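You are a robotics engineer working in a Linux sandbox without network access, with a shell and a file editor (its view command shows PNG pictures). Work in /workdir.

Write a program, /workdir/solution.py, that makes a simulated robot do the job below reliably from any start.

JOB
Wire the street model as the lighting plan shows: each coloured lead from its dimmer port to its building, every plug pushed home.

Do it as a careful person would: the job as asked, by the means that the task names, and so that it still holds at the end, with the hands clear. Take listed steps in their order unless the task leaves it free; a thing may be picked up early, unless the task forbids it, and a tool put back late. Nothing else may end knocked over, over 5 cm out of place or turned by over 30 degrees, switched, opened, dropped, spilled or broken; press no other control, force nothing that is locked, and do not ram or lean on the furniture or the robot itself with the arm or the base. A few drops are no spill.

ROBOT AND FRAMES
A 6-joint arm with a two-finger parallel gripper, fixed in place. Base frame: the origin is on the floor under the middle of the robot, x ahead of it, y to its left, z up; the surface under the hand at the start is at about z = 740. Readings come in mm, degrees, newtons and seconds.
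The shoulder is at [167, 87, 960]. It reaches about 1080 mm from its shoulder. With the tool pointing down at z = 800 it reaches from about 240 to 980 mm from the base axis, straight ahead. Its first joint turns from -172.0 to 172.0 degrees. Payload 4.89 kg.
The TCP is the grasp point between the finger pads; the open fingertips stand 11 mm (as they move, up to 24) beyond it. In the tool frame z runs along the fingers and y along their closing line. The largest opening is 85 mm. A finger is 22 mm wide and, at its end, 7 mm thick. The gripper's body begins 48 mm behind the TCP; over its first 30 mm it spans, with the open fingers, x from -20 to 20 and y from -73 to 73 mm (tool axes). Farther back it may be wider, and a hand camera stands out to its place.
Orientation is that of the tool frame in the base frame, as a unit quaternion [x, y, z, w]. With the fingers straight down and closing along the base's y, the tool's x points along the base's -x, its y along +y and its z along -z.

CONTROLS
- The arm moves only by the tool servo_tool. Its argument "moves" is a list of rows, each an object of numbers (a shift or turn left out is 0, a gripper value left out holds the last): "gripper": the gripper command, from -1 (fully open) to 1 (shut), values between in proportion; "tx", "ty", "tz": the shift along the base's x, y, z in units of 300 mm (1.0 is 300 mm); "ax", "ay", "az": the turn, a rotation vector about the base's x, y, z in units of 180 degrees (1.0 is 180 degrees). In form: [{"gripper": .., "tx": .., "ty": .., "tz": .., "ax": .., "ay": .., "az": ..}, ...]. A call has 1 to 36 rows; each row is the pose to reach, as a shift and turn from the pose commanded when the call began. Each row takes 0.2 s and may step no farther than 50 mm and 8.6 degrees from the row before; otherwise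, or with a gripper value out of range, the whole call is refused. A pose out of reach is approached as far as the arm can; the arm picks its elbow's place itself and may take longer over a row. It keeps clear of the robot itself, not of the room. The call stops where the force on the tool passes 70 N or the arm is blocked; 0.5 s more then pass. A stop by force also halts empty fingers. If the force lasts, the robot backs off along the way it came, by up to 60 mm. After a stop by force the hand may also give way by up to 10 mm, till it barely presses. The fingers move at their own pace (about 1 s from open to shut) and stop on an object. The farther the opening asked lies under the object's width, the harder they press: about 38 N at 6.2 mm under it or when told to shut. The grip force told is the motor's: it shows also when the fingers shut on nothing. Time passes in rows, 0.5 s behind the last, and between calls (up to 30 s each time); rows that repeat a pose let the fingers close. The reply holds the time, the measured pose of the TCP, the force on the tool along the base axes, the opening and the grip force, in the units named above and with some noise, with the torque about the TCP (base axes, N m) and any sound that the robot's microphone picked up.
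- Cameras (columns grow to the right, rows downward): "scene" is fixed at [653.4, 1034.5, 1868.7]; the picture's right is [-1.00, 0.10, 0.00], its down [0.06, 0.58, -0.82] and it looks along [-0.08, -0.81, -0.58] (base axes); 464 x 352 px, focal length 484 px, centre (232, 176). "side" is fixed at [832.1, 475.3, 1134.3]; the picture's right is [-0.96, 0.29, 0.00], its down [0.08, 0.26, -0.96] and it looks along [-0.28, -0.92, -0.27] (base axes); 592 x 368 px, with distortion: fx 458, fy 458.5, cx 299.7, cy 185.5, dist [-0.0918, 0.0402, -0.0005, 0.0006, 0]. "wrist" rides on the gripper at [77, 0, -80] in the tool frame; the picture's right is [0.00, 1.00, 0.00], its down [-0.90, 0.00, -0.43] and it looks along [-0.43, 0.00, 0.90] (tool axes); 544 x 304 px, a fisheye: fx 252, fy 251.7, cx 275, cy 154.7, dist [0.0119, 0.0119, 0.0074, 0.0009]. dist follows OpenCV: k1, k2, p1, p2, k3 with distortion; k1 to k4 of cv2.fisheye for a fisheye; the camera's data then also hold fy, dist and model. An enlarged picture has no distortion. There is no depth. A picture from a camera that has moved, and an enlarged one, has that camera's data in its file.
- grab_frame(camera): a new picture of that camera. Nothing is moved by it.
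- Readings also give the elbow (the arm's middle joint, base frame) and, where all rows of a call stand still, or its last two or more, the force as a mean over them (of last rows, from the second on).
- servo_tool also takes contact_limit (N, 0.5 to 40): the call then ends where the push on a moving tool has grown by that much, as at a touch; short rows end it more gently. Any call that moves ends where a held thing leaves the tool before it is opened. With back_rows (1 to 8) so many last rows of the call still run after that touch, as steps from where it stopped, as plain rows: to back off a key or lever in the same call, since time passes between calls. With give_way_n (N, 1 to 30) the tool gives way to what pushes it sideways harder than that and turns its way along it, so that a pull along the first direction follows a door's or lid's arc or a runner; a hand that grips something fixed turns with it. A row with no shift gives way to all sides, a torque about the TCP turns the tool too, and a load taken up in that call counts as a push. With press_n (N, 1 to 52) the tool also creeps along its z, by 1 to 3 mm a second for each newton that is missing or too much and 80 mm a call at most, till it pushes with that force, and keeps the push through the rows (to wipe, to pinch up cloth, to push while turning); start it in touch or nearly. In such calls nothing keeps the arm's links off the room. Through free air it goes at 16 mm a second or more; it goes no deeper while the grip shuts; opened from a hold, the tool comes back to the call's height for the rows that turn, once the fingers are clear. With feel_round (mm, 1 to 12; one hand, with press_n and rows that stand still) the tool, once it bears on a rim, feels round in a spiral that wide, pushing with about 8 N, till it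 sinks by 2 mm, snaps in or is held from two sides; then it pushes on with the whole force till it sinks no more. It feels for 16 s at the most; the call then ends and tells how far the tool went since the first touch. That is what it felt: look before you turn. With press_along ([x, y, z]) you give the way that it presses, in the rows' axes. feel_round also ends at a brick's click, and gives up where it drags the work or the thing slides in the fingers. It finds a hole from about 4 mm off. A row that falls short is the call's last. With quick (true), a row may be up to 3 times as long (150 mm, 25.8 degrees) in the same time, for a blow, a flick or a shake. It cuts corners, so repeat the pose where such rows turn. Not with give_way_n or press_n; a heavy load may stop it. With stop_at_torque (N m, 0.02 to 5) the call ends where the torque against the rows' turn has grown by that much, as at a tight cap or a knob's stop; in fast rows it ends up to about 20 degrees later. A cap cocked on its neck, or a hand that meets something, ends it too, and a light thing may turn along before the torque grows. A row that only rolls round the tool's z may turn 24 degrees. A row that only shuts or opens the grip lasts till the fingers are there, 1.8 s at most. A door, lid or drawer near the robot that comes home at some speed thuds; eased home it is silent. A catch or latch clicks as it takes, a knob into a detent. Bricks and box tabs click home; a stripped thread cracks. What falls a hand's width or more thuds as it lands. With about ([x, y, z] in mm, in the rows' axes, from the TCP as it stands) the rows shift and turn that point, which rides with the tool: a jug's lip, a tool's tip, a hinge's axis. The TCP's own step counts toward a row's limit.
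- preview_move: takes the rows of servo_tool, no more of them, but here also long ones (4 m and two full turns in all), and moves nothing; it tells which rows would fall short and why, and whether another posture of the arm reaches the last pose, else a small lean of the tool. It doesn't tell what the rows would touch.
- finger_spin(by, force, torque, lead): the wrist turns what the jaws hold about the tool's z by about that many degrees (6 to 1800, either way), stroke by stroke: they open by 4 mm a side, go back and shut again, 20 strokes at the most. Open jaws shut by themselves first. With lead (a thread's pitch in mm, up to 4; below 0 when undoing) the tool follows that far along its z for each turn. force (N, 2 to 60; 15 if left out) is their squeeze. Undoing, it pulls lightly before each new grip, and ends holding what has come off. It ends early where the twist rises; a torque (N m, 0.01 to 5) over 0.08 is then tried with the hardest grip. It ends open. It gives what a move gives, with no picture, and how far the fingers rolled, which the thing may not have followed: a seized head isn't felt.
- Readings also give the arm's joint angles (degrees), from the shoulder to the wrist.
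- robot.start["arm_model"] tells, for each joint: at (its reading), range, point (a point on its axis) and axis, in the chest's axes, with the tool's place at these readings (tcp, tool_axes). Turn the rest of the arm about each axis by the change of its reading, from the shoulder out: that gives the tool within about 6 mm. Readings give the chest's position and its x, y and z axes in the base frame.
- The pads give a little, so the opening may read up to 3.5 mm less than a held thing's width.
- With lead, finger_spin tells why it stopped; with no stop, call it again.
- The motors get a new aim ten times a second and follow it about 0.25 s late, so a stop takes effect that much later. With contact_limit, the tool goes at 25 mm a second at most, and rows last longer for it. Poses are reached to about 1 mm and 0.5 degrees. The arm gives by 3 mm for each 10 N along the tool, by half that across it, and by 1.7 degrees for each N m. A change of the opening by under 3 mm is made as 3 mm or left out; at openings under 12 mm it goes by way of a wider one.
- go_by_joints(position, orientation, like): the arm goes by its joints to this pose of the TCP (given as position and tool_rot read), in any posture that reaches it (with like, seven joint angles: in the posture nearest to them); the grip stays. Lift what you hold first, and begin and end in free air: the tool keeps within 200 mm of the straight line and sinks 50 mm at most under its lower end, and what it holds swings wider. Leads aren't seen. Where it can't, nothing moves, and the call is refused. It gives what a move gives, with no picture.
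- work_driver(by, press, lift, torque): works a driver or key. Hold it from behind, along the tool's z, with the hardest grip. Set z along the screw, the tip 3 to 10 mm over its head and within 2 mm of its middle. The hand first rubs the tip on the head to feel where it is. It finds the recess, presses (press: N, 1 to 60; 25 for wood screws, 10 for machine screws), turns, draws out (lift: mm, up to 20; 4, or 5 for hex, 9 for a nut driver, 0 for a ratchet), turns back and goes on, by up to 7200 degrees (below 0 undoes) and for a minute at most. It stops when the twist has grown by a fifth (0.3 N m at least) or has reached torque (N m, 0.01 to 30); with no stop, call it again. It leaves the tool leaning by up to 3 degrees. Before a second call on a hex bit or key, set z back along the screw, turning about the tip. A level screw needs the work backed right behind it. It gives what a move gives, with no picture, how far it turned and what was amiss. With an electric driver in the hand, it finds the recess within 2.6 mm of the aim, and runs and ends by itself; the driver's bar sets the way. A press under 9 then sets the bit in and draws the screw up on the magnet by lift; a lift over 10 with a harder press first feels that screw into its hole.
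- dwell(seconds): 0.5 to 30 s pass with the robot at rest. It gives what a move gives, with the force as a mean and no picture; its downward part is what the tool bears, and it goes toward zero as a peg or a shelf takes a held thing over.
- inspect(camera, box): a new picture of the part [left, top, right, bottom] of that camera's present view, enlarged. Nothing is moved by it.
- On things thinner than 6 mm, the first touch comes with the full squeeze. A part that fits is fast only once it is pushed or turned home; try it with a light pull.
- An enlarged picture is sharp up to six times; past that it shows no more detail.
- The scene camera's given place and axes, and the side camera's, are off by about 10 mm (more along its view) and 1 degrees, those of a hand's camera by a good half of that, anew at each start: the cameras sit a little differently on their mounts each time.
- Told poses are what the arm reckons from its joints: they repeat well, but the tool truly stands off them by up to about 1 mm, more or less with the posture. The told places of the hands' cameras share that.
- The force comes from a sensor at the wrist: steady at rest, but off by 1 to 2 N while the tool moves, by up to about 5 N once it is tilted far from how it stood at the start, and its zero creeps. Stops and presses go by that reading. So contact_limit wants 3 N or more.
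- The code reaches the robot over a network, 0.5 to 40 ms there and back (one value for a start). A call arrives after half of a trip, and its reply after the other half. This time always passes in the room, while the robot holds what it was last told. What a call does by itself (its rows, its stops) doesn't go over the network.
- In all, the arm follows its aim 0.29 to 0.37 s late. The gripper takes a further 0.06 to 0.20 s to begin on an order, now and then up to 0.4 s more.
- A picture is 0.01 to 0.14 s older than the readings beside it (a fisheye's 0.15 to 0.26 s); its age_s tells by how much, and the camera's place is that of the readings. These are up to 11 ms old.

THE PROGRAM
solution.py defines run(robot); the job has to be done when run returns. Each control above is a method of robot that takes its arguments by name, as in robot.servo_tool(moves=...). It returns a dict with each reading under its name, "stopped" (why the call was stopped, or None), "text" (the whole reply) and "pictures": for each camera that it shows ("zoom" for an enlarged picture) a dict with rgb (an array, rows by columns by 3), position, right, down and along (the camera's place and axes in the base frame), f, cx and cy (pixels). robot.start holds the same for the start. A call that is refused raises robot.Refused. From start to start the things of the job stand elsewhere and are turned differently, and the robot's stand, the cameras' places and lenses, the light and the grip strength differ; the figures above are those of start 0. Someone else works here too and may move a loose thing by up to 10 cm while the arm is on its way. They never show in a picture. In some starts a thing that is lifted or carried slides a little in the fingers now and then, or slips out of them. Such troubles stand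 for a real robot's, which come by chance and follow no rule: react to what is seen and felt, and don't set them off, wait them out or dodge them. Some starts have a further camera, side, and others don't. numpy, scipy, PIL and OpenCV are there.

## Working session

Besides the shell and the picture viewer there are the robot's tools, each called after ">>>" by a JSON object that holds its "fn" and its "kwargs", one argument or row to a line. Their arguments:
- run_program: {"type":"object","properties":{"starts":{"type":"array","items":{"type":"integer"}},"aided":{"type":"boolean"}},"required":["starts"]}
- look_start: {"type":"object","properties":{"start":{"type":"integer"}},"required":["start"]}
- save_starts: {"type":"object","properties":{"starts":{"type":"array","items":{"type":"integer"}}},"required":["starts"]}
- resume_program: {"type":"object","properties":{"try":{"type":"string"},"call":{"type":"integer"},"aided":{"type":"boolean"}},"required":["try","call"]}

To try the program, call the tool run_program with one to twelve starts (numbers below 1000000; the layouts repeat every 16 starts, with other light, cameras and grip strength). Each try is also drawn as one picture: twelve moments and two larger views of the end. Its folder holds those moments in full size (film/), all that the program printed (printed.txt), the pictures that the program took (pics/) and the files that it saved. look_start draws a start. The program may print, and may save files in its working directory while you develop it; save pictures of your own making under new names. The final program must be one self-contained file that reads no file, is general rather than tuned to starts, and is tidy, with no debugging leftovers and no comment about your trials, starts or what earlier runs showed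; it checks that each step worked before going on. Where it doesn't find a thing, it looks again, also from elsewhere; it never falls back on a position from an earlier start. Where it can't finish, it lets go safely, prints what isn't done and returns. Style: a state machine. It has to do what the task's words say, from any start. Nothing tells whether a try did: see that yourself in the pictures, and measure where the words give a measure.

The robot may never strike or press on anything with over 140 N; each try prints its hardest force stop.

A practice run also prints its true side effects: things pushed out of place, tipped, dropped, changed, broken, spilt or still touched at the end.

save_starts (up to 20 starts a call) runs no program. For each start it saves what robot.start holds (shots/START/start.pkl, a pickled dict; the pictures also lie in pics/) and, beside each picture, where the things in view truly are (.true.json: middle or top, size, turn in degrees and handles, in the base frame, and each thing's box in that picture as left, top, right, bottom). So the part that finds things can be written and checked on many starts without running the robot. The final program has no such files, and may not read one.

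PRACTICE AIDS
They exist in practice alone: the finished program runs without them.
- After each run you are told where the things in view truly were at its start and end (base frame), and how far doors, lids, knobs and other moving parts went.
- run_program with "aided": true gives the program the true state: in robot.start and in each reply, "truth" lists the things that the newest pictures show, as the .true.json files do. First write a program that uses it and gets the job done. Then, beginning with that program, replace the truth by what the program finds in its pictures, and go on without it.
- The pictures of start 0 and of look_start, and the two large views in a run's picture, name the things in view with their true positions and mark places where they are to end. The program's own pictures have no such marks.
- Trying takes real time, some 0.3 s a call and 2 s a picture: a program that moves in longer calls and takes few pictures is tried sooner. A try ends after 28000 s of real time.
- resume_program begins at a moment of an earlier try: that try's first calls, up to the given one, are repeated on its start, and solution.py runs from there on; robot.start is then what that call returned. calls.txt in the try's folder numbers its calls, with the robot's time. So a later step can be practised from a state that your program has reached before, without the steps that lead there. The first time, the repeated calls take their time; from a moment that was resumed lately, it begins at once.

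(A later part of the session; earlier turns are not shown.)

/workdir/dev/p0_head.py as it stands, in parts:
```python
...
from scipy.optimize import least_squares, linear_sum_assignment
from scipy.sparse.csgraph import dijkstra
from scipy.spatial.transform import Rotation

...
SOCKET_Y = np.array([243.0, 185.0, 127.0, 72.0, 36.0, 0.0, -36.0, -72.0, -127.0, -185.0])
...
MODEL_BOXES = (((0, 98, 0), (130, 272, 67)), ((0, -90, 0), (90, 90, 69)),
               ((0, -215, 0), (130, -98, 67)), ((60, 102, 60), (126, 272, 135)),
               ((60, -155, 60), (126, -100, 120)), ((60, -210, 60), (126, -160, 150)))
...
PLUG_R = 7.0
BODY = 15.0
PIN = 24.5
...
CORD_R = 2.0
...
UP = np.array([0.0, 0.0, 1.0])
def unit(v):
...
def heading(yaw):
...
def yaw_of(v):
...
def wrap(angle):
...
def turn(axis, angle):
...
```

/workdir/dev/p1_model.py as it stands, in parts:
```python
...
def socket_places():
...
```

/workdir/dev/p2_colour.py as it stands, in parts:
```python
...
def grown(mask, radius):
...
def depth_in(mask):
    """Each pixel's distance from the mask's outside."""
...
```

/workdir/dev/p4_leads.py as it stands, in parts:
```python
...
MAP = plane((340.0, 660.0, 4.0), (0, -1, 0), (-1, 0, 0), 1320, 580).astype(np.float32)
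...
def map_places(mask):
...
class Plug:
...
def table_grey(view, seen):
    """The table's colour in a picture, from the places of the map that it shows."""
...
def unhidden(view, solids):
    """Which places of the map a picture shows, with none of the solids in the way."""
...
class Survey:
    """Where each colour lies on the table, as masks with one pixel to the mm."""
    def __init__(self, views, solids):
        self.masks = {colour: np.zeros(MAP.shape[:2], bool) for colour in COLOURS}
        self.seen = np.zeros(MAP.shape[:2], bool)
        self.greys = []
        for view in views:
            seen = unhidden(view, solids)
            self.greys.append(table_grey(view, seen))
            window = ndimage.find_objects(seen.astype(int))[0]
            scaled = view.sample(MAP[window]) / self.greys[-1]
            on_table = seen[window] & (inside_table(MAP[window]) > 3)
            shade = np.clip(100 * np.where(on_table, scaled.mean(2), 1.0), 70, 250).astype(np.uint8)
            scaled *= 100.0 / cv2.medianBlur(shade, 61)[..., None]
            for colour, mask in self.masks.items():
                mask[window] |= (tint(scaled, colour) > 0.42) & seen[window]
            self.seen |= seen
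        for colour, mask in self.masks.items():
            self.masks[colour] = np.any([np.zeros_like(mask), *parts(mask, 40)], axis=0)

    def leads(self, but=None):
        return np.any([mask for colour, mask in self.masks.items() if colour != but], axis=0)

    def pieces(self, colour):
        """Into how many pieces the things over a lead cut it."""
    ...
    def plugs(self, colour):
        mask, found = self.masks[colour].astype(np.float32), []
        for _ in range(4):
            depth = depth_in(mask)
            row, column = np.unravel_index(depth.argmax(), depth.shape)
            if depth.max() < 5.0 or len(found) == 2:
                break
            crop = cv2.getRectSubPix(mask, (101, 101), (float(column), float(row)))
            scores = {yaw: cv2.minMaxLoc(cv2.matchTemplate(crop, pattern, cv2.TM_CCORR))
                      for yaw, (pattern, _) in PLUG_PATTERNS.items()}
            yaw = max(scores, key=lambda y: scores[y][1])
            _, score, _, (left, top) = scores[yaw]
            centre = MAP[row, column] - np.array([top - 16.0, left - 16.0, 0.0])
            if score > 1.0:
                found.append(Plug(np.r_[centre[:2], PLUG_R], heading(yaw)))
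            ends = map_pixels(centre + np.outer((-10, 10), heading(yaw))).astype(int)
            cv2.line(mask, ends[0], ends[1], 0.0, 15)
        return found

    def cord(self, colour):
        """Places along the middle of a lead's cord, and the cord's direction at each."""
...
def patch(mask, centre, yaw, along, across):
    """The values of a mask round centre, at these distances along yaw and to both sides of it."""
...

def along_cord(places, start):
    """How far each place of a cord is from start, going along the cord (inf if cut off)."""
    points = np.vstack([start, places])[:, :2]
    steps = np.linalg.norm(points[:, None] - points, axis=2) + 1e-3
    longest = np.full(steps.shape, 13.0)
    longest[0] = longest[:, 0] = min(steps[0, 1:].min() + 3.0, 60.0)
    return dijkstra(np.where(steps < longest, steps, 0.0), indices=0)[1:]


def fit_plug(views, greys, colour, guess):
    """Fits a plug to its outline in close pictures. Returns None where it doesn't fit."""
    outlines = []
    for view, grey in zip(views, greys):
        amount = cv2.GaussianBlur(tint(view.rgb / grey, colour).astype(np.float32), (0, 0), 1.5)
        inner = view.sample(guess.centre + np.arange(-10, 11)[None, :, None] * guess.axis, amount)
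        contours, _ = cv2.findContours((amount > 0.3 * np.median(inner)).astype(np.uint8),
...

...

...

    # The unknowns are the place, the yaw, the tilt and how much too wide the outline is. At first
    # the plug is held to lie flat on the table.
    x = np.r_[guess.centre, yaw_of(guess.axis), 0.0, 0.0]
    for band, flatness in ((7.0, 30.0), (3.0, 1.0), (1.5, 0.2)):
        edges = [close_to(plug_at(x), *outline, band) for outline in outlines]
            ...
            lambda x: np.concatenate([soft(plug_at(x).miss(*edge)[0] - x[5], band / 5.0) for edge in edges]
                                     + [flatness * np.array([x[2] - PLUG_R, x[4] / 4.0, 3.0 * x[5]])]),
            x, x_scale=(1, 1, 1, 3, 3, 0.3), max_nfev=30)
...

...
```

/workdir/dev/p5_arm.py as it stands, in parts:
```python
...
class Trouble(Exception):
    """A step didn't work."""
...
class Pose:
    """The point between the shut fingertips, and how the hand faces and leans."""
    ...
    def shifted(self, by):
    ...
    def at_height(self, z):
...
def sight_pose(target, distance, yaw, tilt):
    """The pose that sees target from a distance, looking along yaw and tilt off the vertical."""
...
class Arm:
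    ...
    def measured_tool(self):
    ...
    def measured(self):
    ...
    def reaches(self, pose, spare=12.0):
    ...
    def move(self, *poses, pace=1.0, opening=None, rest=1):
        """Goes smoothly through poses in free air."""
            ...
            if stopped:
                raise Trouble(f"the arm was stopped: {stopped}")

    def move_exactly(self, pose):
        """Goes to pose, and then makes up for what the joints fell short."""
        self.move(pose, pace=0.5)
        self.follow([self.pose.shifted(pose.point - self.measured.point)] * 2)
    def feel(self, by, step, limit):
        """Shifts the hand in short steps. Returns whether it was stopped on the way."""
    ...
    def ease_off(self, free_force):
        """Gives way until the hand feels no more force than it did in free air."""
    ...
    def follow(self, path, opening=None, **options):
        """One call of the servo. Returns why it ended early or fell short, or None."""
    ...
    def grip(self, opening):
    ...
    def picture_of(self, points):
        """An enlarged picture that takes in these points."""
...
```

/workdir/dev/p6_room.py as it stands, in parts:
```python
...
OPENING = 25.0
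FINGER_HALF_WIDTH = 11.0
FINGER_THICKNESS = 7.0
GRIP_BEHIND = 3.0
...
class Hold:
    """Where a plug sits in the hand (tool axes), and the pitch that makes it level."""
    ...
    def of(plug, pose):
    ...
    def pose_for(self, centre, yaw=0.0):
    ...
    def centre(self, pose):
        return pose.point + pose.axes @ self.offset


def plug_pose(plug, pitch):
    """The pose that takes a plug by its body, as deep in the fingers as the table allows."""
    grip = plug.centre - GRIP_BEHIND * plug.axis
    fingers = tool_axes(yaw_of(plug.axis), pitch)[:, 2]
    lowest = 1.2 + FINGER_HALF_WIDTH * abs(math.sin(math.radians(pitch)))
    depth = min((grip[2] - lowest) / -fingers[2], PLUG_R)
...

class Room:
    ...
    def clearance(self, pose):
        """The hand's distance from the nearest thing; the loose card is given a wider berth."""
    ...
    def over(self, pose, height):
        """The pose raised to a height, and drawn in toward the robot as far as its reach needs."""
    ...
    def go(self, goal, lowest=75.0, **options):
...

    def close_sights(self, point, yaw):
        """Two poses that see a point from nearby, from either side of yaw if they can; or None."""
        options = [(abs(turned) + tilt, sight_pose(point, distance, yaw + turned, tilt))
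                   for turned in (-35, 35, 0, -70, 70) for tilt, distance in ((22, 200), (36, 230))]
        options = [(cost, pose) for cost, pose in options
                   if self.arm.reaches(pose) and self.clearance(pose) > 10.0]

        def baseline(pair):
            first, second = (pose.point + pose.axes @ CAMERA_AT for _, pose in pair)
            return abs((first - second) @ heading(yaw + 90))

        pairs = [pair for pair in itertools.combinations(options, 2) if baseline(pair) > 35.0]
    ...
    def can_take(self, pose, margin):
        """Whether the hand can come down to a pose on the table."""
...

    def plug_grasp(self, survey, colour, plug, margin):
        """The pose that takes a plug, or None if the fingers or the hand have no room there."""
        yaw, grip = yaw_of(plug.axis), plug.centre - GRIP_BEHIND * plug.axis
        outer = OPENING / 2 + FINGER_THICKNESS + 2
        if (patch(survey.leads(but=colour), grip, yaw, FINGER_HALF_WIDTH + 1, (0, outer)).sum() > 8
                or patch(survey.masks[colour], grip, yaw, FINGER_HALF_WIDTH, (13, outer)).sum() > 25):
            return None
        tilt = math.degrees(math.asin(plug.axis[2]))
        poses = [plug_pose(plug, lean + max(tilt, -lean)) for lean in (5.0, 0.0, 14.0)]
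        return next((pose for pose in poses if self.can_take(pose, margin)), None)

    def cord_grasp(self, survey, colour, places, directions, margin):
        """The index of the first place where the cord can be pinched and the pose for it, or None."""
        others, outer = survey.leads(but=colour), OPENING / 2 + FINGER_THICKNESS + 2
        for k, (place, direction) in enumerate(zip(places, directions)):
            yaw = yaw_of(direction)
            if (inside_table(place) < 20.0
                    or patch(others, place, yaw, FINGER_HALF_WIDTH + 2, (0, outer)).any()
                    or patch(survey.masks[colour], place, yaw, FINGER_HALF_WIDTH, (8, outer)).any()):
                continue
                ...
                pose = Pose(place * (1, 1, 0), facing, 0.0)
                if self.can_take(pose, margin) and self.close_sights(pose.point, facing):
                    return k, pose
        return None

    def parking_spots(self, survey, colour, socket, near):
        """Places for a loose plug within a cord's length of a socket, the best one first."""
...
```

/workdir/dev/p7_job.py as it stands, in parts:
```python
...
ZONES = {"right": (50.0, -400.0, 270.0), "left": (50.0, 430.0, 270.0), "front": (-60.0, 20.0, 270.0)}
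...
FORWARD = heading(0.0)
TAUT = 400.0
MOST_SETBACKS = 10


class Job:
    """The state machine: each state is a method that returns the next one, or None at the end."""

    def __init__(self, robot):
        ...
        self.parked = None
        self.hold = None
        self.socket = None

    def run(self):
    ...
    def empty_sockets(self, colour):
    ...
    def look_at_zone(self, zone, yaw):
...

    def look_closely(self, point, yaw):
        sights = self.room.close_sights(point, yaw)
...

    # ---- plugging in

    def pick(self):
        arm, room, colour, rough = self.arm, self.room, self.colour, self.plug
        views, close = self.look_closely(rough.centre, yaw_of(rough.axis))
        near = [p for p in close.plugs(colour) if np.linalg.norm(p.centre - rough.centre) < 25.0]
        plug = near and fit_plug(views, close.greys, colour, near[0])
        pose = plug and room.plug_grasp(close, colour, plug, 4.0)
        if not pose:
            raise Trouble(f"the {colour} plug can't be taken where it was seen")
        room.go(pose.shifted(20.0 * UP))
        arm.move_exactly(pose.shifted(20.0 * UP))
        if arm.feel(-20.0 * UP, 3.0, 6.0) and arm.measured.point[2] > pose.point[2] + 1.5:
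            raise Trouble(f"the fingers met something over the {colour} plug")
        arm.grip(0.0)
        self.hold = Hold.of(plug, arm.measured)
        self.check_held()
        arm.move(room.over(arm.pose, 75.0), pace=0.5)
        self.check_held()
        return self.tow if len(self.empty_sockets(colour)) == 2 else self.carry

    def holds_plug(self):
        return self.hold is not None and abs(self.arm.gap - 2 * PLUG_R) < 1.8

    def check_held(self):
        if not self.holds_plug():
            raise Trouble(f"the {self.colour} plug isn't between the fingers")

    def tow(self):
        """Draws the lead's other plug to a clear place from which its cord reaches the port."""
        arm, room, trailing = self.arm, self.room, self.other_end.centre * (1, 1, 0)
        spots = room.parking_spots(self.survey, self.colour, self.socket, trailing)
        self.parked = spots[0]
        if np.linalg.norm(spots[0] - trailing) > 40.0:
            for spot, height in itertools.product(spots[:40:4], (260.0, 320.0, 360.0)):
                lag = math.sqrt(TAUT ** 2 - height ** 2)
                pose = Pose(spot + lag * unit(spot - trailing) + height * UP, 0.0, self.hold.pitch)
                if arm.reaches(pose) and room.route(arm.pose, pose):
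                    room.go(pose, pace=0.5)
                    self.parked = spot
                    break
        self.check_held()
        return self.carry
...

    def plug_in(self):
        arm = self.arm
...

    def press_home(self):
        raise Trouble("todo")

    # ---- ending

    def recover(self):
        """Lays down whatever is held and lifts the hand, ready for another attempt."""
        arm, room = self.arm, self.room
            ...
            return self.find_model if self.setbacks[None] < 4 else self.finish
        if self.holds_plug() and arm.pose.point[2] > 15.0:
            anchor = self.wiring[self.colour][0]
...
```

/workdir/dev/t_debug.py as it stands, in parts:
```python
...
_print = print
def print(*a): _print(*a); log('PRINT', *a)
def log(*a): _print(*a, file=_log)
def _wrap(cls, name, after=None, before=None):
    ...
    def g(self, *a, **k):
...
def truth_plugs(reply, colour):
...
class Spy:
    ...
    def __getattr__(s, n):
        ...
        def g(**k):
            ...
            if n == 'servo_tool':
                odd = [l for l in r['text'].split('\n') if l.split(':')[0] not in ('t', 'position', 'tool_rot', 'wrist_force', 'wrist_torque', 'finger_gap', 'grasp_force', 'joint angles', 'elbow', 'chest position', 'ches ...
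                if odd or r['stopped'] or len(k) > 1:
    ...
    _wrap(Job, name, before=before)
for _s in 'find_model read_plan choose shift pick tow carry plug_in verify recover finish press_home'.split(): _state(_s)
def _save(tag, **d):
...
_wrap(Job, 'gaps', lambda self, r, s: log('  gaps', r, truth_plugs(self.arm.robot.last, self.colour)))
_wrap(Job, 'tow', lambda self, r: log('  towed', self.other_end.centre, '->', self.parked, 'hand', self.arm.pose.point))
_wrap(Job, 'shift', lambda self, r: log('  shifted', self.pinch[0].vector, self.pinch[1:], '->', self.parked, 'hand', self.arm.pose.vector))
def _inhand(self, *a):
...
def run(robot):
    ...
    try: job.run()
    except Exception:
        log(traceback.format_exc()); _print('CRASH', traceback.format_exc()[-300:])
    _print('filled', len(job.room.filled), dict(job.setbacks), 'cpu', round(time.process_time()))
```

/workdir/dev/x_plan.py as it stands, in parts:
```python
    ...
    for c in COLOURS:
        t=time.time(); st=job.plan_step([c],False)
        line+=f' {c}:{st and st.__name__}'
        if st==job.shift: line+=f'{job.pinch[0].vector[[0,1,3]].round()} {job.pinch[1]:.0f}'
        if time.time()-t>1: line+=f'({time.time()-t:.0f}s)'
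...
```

```bash
cd /workdir; python3 - <<'E'
s=open('dev/p5_arm.py').read()
s=s.replace('''                raise Trouble(f"the arm was stopped: {stopped}")
''','''                raise Trouble(f"the arm was stopped: {stopped}")
        if np.linalg.norm(self.measured_tool()[0] - self.aim_tcp) > 2.5:
            self.aim_tcp, self.aim_axes = self.measured_tool()
            self.follow([poses[-1]] * (rest + 1))
''')
open('dev/p5_arm.py','w').write(s)

s=open('dev/p4_leads.py').read()
s=s.replace('''def fit_plug(''','''def sighted_plug(views, surveys, colour, rough):
    """The plug that both close views show near a rough place, at the height where they agree."""
    found = [min(survey.plugs(colour), key=lambda p: np.linalg.norm(p.centre - rough), default=None)
             for survey in surveys]
    if any(plug is None or np.linalg.norm((plug.centre - rough)[:2]) > 30.0 for plug in found):
        return None
    heights = np.arange(PLUG_R, 50.0)[:, None]
    first, second = (plug.centre + (view.place - plug.centre) * (heights - MAP[0, 0, 2]) / view.place[2]
                     for view, plug in zip(views, found))
    best = np.argmin(np.linalg.norm(first - second, axis=1))
    return Plug(np.r_[(first[best, :2] + second[best, :2]) / 2, heights[best]], found[0].axis)


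def fit_plug(''')
s=s.replace('''    # The unknowns are the place, the yaw, the tilt and how much too wide the outline is. At first
    # the plug is held to lie flat on the table.
''','''    # The unknowns are the place, the yaw, the tilt and how much too wide the outline is. At first
    # the plug is held level at the guessed height.
''').replace("[x[2] - PLUG_R, x[4] / 4.0","[x[2] - guess.centre[2], x[4] / 4.0").replace("((7.0, 30.0), (3.0, 1.0), (1.5, 0.2))","((7.0, 3.0), (4.0, 0.3), (1.5, 0.1))")
open('dev/p4_leads.py','w').write(s)

s=open('dev/p6_room.py').read()
s=s.replace('''def plug_pose(plug, pitch):
    """The pose that takes a plug by its body, as deep in the fingers as the table allows."""''','''def plug_pose(plug, pitch, floor=1.2):
    """The pose that takes a plug by its body, as deep in the fingers as the floor allows."""''').replace("lowest = 1.2 + FINGER","lowest = floor + FINGER")
a=s.index("    def plug_grasp"); b=s.index("    def cord_grasp")
s=s[:a]+'''    def plug_grasp(self, survey, colour, plug, margin):
        """The pose that takes a plug, or None if the fingers or the hand have no room there.

        Where cords lie beside the plug, the fingertips stay above them.
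        """
        place = survey.shown_at(plug.centre - GRIP_BEHIND * plug.axis)
        yaw, tilt = yaw_of(plug.axis), math.degrees(math.asin(plug.axis[2]))
        beside = (PLUG_R + 5, OPENING / 2 + FINGER_THICKNESS + 1)
        covered = patch(survey.leads(but=colour), place, yaw, BODY - 2, (0, 4)).sum() > 10
        if covered or patch(survey.bodies, place, yaw, FINGER_HALF_WIDTH, beside).sum() > 20:
            return None
        if (patch(survey.leads(but=colour), place, yaw, FINGER_HALF_WIDTH + 1, (0, beside[1])).sum() > 8
                or patch(survey.masks[colour], place, yaw, FINGER_HALF_WIDTH, beside).sum() > 25):
            poses = [plug_pose(plug, np.clip(0.0, tilt - 5.0, tilt + 25.0), 2 * CORD_R + 0.4)]
        else:
            poses = [plug_pose(plug, np.clip(lean, tilt - 5.0, tilt + 25.0)) for lean in (5.0, 0.0, 14.0)]
        return next((pose for pose in poses if self.can_take(pose, margin)), None)

'''+s[b:]
s=s.replace('''                    or patch(survey.masks[colour], place, yaw, FINGER_HALF_WIDTH, (8, outer)).any()):''','''                    or patch(survey.bodies, place, yaw, FINGER_HALF_WIDTH + 15, (0, outer)).any()
                    or patch(survey.masks[colour], place, yaw, FINGER_HALF_WIDTH, (9, outer)).any()):''')
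s=s.replace("if self.can_take(pose, margin) and self.close_sights(pose.point, facing):","if self.can_take(pose, margin):")
s=s[:s.index("    def parking_spots")].rstrip()+"\n"
s=s.replace('''    def close_sights(self, point, yaw):
        """Two poses that see a point from nearby, from either side of yaw if they can; or None."""
        options = [(abs(turned) + tilt, sight_pose(point, distance, yaw + turned, tilt))
                   for turned in (-35, 35, 0, -70, 70) for tilt, distance in ((22, 200), (36, 230))]
        options = [(cost, pose) for cost, pose in options
                   if self.arm.reaches(pose) and self.clearance(pose) > 10.0]
''','''    def close_sights(self, point, yaw):
        """The poses that see a point from nearby, with their costs, the cheapest first."""
        options = [(abs(turned) + tilt, sight_pose(point, distance, yaw + turned, tilt))
                   for turned in (0, -35, 35, -70, 70) for tilt, distance in ((22, 200), (36, 230))]
        return [(cost, pose) for cost, pose in options
                if self.arm.reaches(pose) and self.clearance(pose) > 10.0]

    def sight_pair(self, point, yaw):
        """Two poses that see a point from nearby, from either side of yaw if they can; or None."""
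        options = self.close_sights(point, yaw)
''')
open('dev/p6_room.py','w').write(s)

s=open('dev/p4_leads.py').read()
s=s.replace('''        self.greys = []
        for view in views:
            seen = unhidden(view, solids)
            self.greys.append(table_grey(view, seen))
''','''        self.camera = views[0].place
        for view in views:
            seen = unhidden(view, solids)
            self.grey = table_grey(view, seen)
''').replace("/ self.greys[-1]","/ self.grey")
s=s.replace('''
    def leads(self''','''        self.bodies = np.any([grown(depth_in(mask) > 5.0, 5) for mask in self.masks.values()], axis=0)

    def shown_at(self, point):
        """Where on the map a raised point appears."""
        return point + (point - self.camera) * (point[2] - MAP[0, 0, 2]) / (self.camera[2] - point[2])

    def leads(self''')
s=s.replace('''found.append(Plug(np.r_[centre[:2], PLUG_R], heading(yaw)))''','''found.append(Plug(self.raised(centre, PLUG_R), heading(yaw)))''')
s=s.replace('''    def leads(self''','''    def raised(self, place, height):
        """The point at a height that appears at a place of the map."""
        return place + (self.camera - place) * (height - place[2]) / (self.camera[2] - place[2])

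    def leads(self''')
a=s.index("    def shown_at"); b=s.index("    def raised")
s=s[:a]+s[b:]
s=s.replace('''    def raised(self, place, height):
        """The point at a height that appears at a place of the map."""
        return place + (self.camera - place) * (height - place[2]) / (self.camera[2] - place[2])''','''    def at_height(self, point, height):
        """The point at another height that the camera sees in line with this one."""
        return point + (self.camera - point) * (height - point[2]) / (self.camera[2] - point[2])''').replace("self.raised(","self.at_height(")
a=s.index("def sighted_plug"); b=s.index("def fit_plug")
s=s[:a]+'''def sighted_plug(surveys, colour, rough):
    """The plug that two close surveys show near a rough place, at the height where they agree."""
    found = [min(survey.plugs(colour), key=lambda p: np.linalg.norm(p.centre - rough), default=None)
             for survey in surveys]
    if any(plug is None or np.linalg.norm(plug.centre - rough) > 30.0 for plug in found):
        return None
    pairs = [[survey.at_height(plug.centre, height) for survey, plug in zip(surveys, found)]
             for height in np.arange(PLUG_R, 50.0)]
    return Plug(np.mean(min(pairs, key=lambda pair: np.linalg.norm(pair[0] - pair[1])), axis=0), found[0].axis)


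'''+s[b:]
open('dev/p4_leads.py','w').write(s)
s=open('dev/p6_room.py').read()
s=s.replace("survey.shown_at(plug.centre - GRIP_BEHIND * plug.axis)","survey.at_height(plug.centre - GRIP_BEHIND * plug.axis, MAP[0, 0, 2])")
open('dev/p6_room.py','w').write(s)

s=open('dev/p7_job.py').read()
s=s.replace("TAUT = 400.0\n","""# A held plug is carried at this height and this far in front of the model. The lead's other plug
# follows on the same track, which keeps it on the table, clear of the model and of the edge.
CARRY_HEIGHT = 95.0
TRACK_X = -95.0
# How far the other plug stays behind when a lead is drawn tail first, and when it is drawn open.
TAIL_LAG = 85.0
OPEN_LAG = 270.0
""")
a=s.index("    def look_closely"); b=s.index("    # ---- plugging in")
s=s[:a]+'''    def look_closely(self, point, pose):
        self.room.go(pose, opening=OPENING, rest=3)
        view = self.arm.picture_of([point + 65.0 * heading(a) for a in range(0, 360, 45)])
        return view, Survey([view], self.room.solids)

    def choose(self):
        """Looks for the next plug to take, or else for a cord by which to move one."""
        wanted = self.wanted()
        if not wanted:
            return self.verify
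        if len(self.empty_sockets(wanted[0])) == 1:
            self.colour = wanted[0]
            return self.find_other_end
        for yaw, zone in itertools.product((0.0, 30.0, -30.0), self.zones):
            self.survey = self.look_at_zone(zone, yaw)
            state = self.survey and self.plan_step(wanted)
            if state:
                self.zones.sort(key=lambda z: abs(z[1] - zone[1]))
                return state
        print(f"no way to take the {' or '.join(wanted)} lead")
        self.setbacks.update({colour: MOST_SETBACKS for colour in wanted})
        return self.choose

    def takeable(self, colour, plugs):
        """The one of these plugs that the hand has the most room for, or None."""
        grasps = [(self.room.plug_grasp(self.survey, colour, plug, 8.0), plug) for plug in plugs]
        grasps = [(pose, plug) for pose, plug in grasps if pose and self.room.sight_pair(plug.centre, pose.yaw)]
        return max(grasps, default=(None, None),
                   key=lambda g: min(self.room.clearance(g[0]), 20.0) + 5.0 * g[0].pitch * (g[0].pitch < 6)
                   - 0.01 * abs(g[1].centre[1]))[1]

    def plan_step(self, wanted):
        """Takes the uppermost leads first, and among them those nearest to the dimmer."""
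        survey, steps = self.survey, []
        for colour in (c for c in wanted if survey.masks[c].sum() > 1400):
            plugs = survey.plugs(colour)
            plug = self.takeable(colour, plugs) if self.setbacks[colour] % 4 < 3 else None
            rank = (plug is None, survey.pieces(colour) > 1, abs(map_places(survey.masks[colour])[:, 1].mean()))
            steps.append((rank, colour, plugs, plug))
        for _, colour, plugs, plug in sorted(steps, key=lambda step: step[0]):
            self.pinch = None if plug else self.choose_pinch(colour, plugs)
            if plug or self.pinch:
                self.colour, self.plug, self.socket = colour, plug, self.wiring[colour][0]
                self.other_end = next((p for p in plugs if p is not plug), plug)
                return self.pick if plug else self.shift
        return None

    def find_other_end(self):
        """Looks for the loose plug of a lead that is plugged in at its other end."""
        colour = self.colour
        self.socket, = self.empty_sockets(colour)
        self.other_end = None
        zones = [] if self.parked is None else [(-40.0, self.parked, 190.0)]
        for zone in zones + [ZONES["front"], ZONES["right"], ZONES["left"]]:
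            self.survey = self.look_at_zone(zone, 0.0)
            plugs = self.survey.plugs(colour) if self.survey else []
            if plugs:
                self.other_end, self.plug = plugs[0], self.takeable(colour, plugs)
                break
        if self.other_end and self.plug and self.setbacks[colour] % 4 < 3:
            return self.pick
        return self.unplug

    # ---- moving a lead by its cord

    def choose_pinch(self, colour, plugs):
        """A pose on the cord, as near to its middle as there is room, and where the plugs lie."""
        places, directions = self.survey.cord(colour)
        ends = np.mean([p.centre for p in plugs] or [places[np.argmax(places[:, 0])]], axis=0)
        order = np.argsort(-np.linalg.norm(places - ends, axis=1))[::3]
        pose = self.room.cord_grasp(self.survey, colour, places[order], directions[order], 7.0)
        return pose and (pose, places[order[0]], ends)

    def shift(self):
        """Pinches a loose lead's cord and lays the lead down well beside the model."""
        arm, room, colour = self.arm, self.room, self.colour
        rough, bend, ends = self.pinch
        self.setbacks[colour] += 1
        sights = room.close_sights(rough.point, rough.yaw)
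        if not sights:
            raise Trouble(f"the {colour} cord can't be seen from nearby")
        _, close = self.look_closely(rough.point, sights[0][1])
        places, directions = close.cord(colour)
        distances = np.linalg.norm(places - rough.point, axis=1)
        order = [k for k in np.argsort(distances)[::2] if distances[k] < 40.0]
        pose = room.cord_grasp(close, colour, places[order], directions[order], 4.0)
        if pose is None:
            raise Trouble(f"the {colour} cord can't be pinched where it was seen")
        room.go(pose.at_height(25.0))
        free_force = arm.force
        if arm.feel(-20.0 * UP, 4.0, 6.0) or not arm.feel(-9.0 * UP, 0.7, 4.0):
            raise Trouble("the fingertips didn't find the table beside the cord")
        arm.ease_off(free_force)
        if not 1.0 < arm.grip(0.0) < 5.0:
            raise Trouble(f"the {colour} cord isn't between the fingers")

        turned = -yaw_of(ends - bend) if arm.reaches(Pose(pose.point, pose.yaw - yaw_of(ends - bend), 0.0)) else 0.0
        new_bend = np.array([-135.0, beside_model(bend[1], 130.0), 0.0])
        end = Pose((new_bend + turn("z", turned) @ (pose.point - bend)) * (1, 1, 0) + 8.0 * UP, pose.yaw + turned, 0.0)
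        arm.move(room.over(pose, 130.0), pace=0.5)
        room.go(room.over(end.shifted(50.0 * FORWARD), 130.0), pace=0.5)
        arm.move(end.shifted(30.0 * FORWARD).at_height(40.0), end, pace=0.4)
        arm.grip(OPENING)
        return self.choose

'''+s[b:]
a=s.index("    def pick(self)"); b=s.index("    def plug_in(self)")
s=s[:a]+'''    def pick(self):
        arm, room, colour, rough = self.arm, self.room, self.colour, self.plug
        sights = sorted(room.sight_pair(rough.centre, yaw_of(rough.axis)), key=lambda p: abs(wrap(p.yaw - arm.pose.yaw)))
        views, surveys = zip(*[self.look_closely(rough.centre, pose) for pose in sights])
        plug = sighted_plug(surveys, colour, rough.centre)
        plug = plug and fit_plug(views, [survey.grey for survey in surveys], colour, plug)
        poses = [plug and room.plug_grasp(survey, colour, plug, 4.0) for survey in surveys]
        if not all(poses):
            raise Trouble(f"the {colour} plug can't be taken where it was seen")
        self.take(plug, max(poses, key=lambda pose: pose.point[2]))
        arm.move(room.over(arm.pose, CARRY_HEIGHT), pace=0.5)
        self.check_held()
        return self.tow if len(self.empty_sockets(colour)) == 2 else self.carry

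    def take(self, plug, pose):
        arm = self.arm
        self.room.go(pose.shifted(20.0 * UP), opening=OPENING)
        arm.move_exactly(pose.shifted(20.0 * UP))
        if arm.feel(-20.0 * UP, 3.0, 6.0) and arm.measured.point[2] > pose.point[2] + 1.5:
            raise Trouble(f"the fingers met something over the {self.colour} plug")
        arm.grip(0.0)
        self.hold = Hold.of(plug, arm.measured)
        self.check_held()

    def holds_plug(self):
        return self.hold is not None and abs(self.arm.gap - 2 * PLUG_R) < 1.8

    def check_held(self):
        if not self.holds_plug():
            raise Trouble(f"the {self.colour} plug isn't between the fingers")

    def tow(self):
        """Draws the lead tail first, till its other plug is clear of the model's front corner."""
        trailing = self.other_end.centre * (1, 1, 0)
        stage = np.array([-35.0, beside_model(trailing[1], 115.0 + 30.0 * min(self.setbacks[self.colour], 3)), 0.0])
        way = unit(stage - trailing)
        yaw = float(np.clip(yaw_of(-way), -45.0, 45.0))
        apart = np.clip((self.plug.centre - trailing) @ heading(yaw_of(self.plug.axis) + 90.0), -45.0, 45.0)
        goal = stage + TAIL_LAG * way + apart * heading(yaw + 90.0) + CARRY_HEIGHT * UP
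        goal[0] = np.clip(goal[0], TRACK_X - 30.0, TRACK_X)
        self.room.go(self.room.over(Pose(goal, yaw, self.hold.pitch), CARRY_HEIGHT), CARRY_HEIGHT, pace=0.5)
        self.check_held()
        port = SOCKET_Y[self.socket]
        self.parked = port + np.clip(stage[1] - port, -OPEN_LAG, OPEN_LAG)
        return self.carry

    def at_socket(self, distance):
        """The pose that has the held plug's middle at a distance in front of its socket."""
        return self.hold.pose_for(socket_places()[self.socket] - distance * FORWARD)

    def carry(self):
        """Comes to the socket along the track, so that the cord stays off the other plugs."""
        arm, room = self.arm, self.room
        if arm.pose.point[0] > TRACK_X + 10.0:
            room.go(arm.pose.shifted((TRACK_X - arm.pose.point[0]) * FORWARD), CARRY_HEIGHT, pace=0.5)
        room.go(self.at_socket(-TRACK_X).at_height(CARRY_HEIGHT), CARRY_HEIGHT, pace=0.5)
        arm.move(self.at_socket(60.0).at_height(70.0), self.at_socket(PIN + 12.0), pace=0.5)
        self.check_held()
        return self.plug_in

'''+s[b:]
s=s.replace('''    def press_home(self):
        raise Trouble("todo")
''','''    def press_home(self):
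        self.take(self.plug, plug_pose(self.plug, 5.0))
        return self.plug_in

    def unplug(self):
        raise SystemExit
''')
a=s.index("        if self.holds_plug() and arm.pose.point[2] > 15.0"); b=s.index("        self.hold = None\n        arm.grip(OPENING)\n        arm.move(room.over(arm.pose, 120.0)")
s=s[:a]+'''        arm.ease_off(np.zeros(3))
        if self.holds_plug() and arm.pose.point[2] > 15.0:
            raise SystemExit
'''+s[b:]
s=s.replace('''

class Job:''','''

def beside_model(y, distance):
    """The nearest y on the same side that is at least a distance beyond the end of the model."""
    left, right = MODEL_BOXES[0][1][1], MODEL_BOXES[2][0][1]
    return max(y, left + distance) if y > (left + right) / 2 else min(y, right - distance)


class Job:''')
open('dev/p7_job.py','w').write(s)

s=open('dev/p6_room.py').read()
s=s.replace('"""The index of the first place where the cord can be pinched and the pose for it, or None."""','"""The pose that pinches the cord at the first of these places that has room, or None."""')
s=s.replace("for k, (place, direction) in enumerate(zip(places, directions)):","for place, direction in zip(places, directions):").replace("return k, pose","return pose")
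open('dev/p6_room.py','w').write(s)
s=open('dev/p4_leads.py').read()
a=s.index("def along_cord"); b=s.index("def sighted_plug"); s=s[:a]+s[b:]
open('dev/p4_leads.py','w').write(s)
s=open('dev/p0_head.py').read().replace("from scipy.sparse.csgraph import dijkstra\n","")
open('dev/p0_head.py','w').write(s)

s=open('dev/t_debug.py').read()
s=s.replace("recover finish press_home","recover finish press_home unplug find_other_end")
s=s.replace("self.pinch[1:], '->', self.parked, 'hand'","self.pinch[1:], 'hand'")
s=s.replace("('joints allow', 'wrist_force', 'mean')","('joints allow', 'wrist_force', 'mean', 'stops so far')")
s=s.replace("    except Exception:\n","    except SystemExit: _print('EXIT')\n    except Exception:\n")
s=s.replace("def print(*a): _print(*a); log('PRINT', *a)","def print(*a): log('PRINT', *a)")
s=s.replace("""_wrap(Job, 'tow', lambda self, r: log('  towed', self.other_end.centre, '->', self.parked, 'hand', self.arm.pose.point))""","""_wrap(Job, 'tow', lambda self, r: log('  towed', self.other_end.centre, '->', self.parked, 'hand', self.arm.pose.vector, truth_plugs(self.arm.robot.grab_frame(camera='scene'), self.colour)))""")
open('dev/t_debug.py','w').write(s)
E
sed -i 's/st=job.plan_step(\[c\],False)/st=job.plan_step([c])/; s/ {job.pinch\[1\]:.0f}//; s/job.survey=S=Survey(\[V\[k\] for k in V if k\[:4\] in(.left.,.righ.)\],room.solids)/SS={z:Survey([V[k] for k in V if k[:4]==z],room.solids) for z in ("left","righ")}/; s/t=time.time(); st=/t=time.time(); job.survey=SS["left" if c in ("blue","green") else "righ"]; st=/' dev/x_plan.py; python3 dev/x_plan.py 16 17 18 21 22 23 24 25 26 27 28 29 30 31; dev/build.sh dev/t_debug.py
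```

```text
16  red:pick blue:shift[ -8. 316. 303.] yellow:pick green:pick white:pick
17  red:pick blue:shift[-150.  280.  100.] yellow:shift[-147. -125.  343.] green:shift[-99. 429.  93.] white:pick
18  red:pick blue:shift[-117.  414.   61.] yellow:pick green:shift[ 10. 432.  77.] white:pick
21  red:pick blue:shift[-95. 284.  92.] yellow:shift[ -87. -229.  -97.] green:pick white:pick
22  red:pick blue:pick yellow:pick green:pick white:pick
23  red:pick blue:shift[ 19. 358.  82.] yellow:pick green:shift[-53. 331. 102.] white:pick
24  red:pick blue:shift[-122.  361.   79.] yellow:None green:shift[  5. 404.  62.] white:pick
25  red:pick blue:None yellow:pick green:shift[-104.  411.  102.] white:pick
26  red:pick blue:shift[-149.  344.   51.] yellow:pick green:pick white:pick
27  red:pick blue:shift[-102.  263.  103.] yellow:pick green:pick white:pick
28  red:pick blue:shift[-50. 312.  82.] yellow:pick green:pick white:pick
29  red:pick blue:shift[-38. 377. 317.] yellow:pick green:pick white:pick
30  red:pick blue:shift[-150.  327.   74.] yellow:shift[-105. -357.  301.] green:pick white:pick
31  red:pick blue:pick yellow:shift[ -71. -294.   25.] green:pick white:pick
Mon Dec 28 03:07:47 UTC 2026
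```

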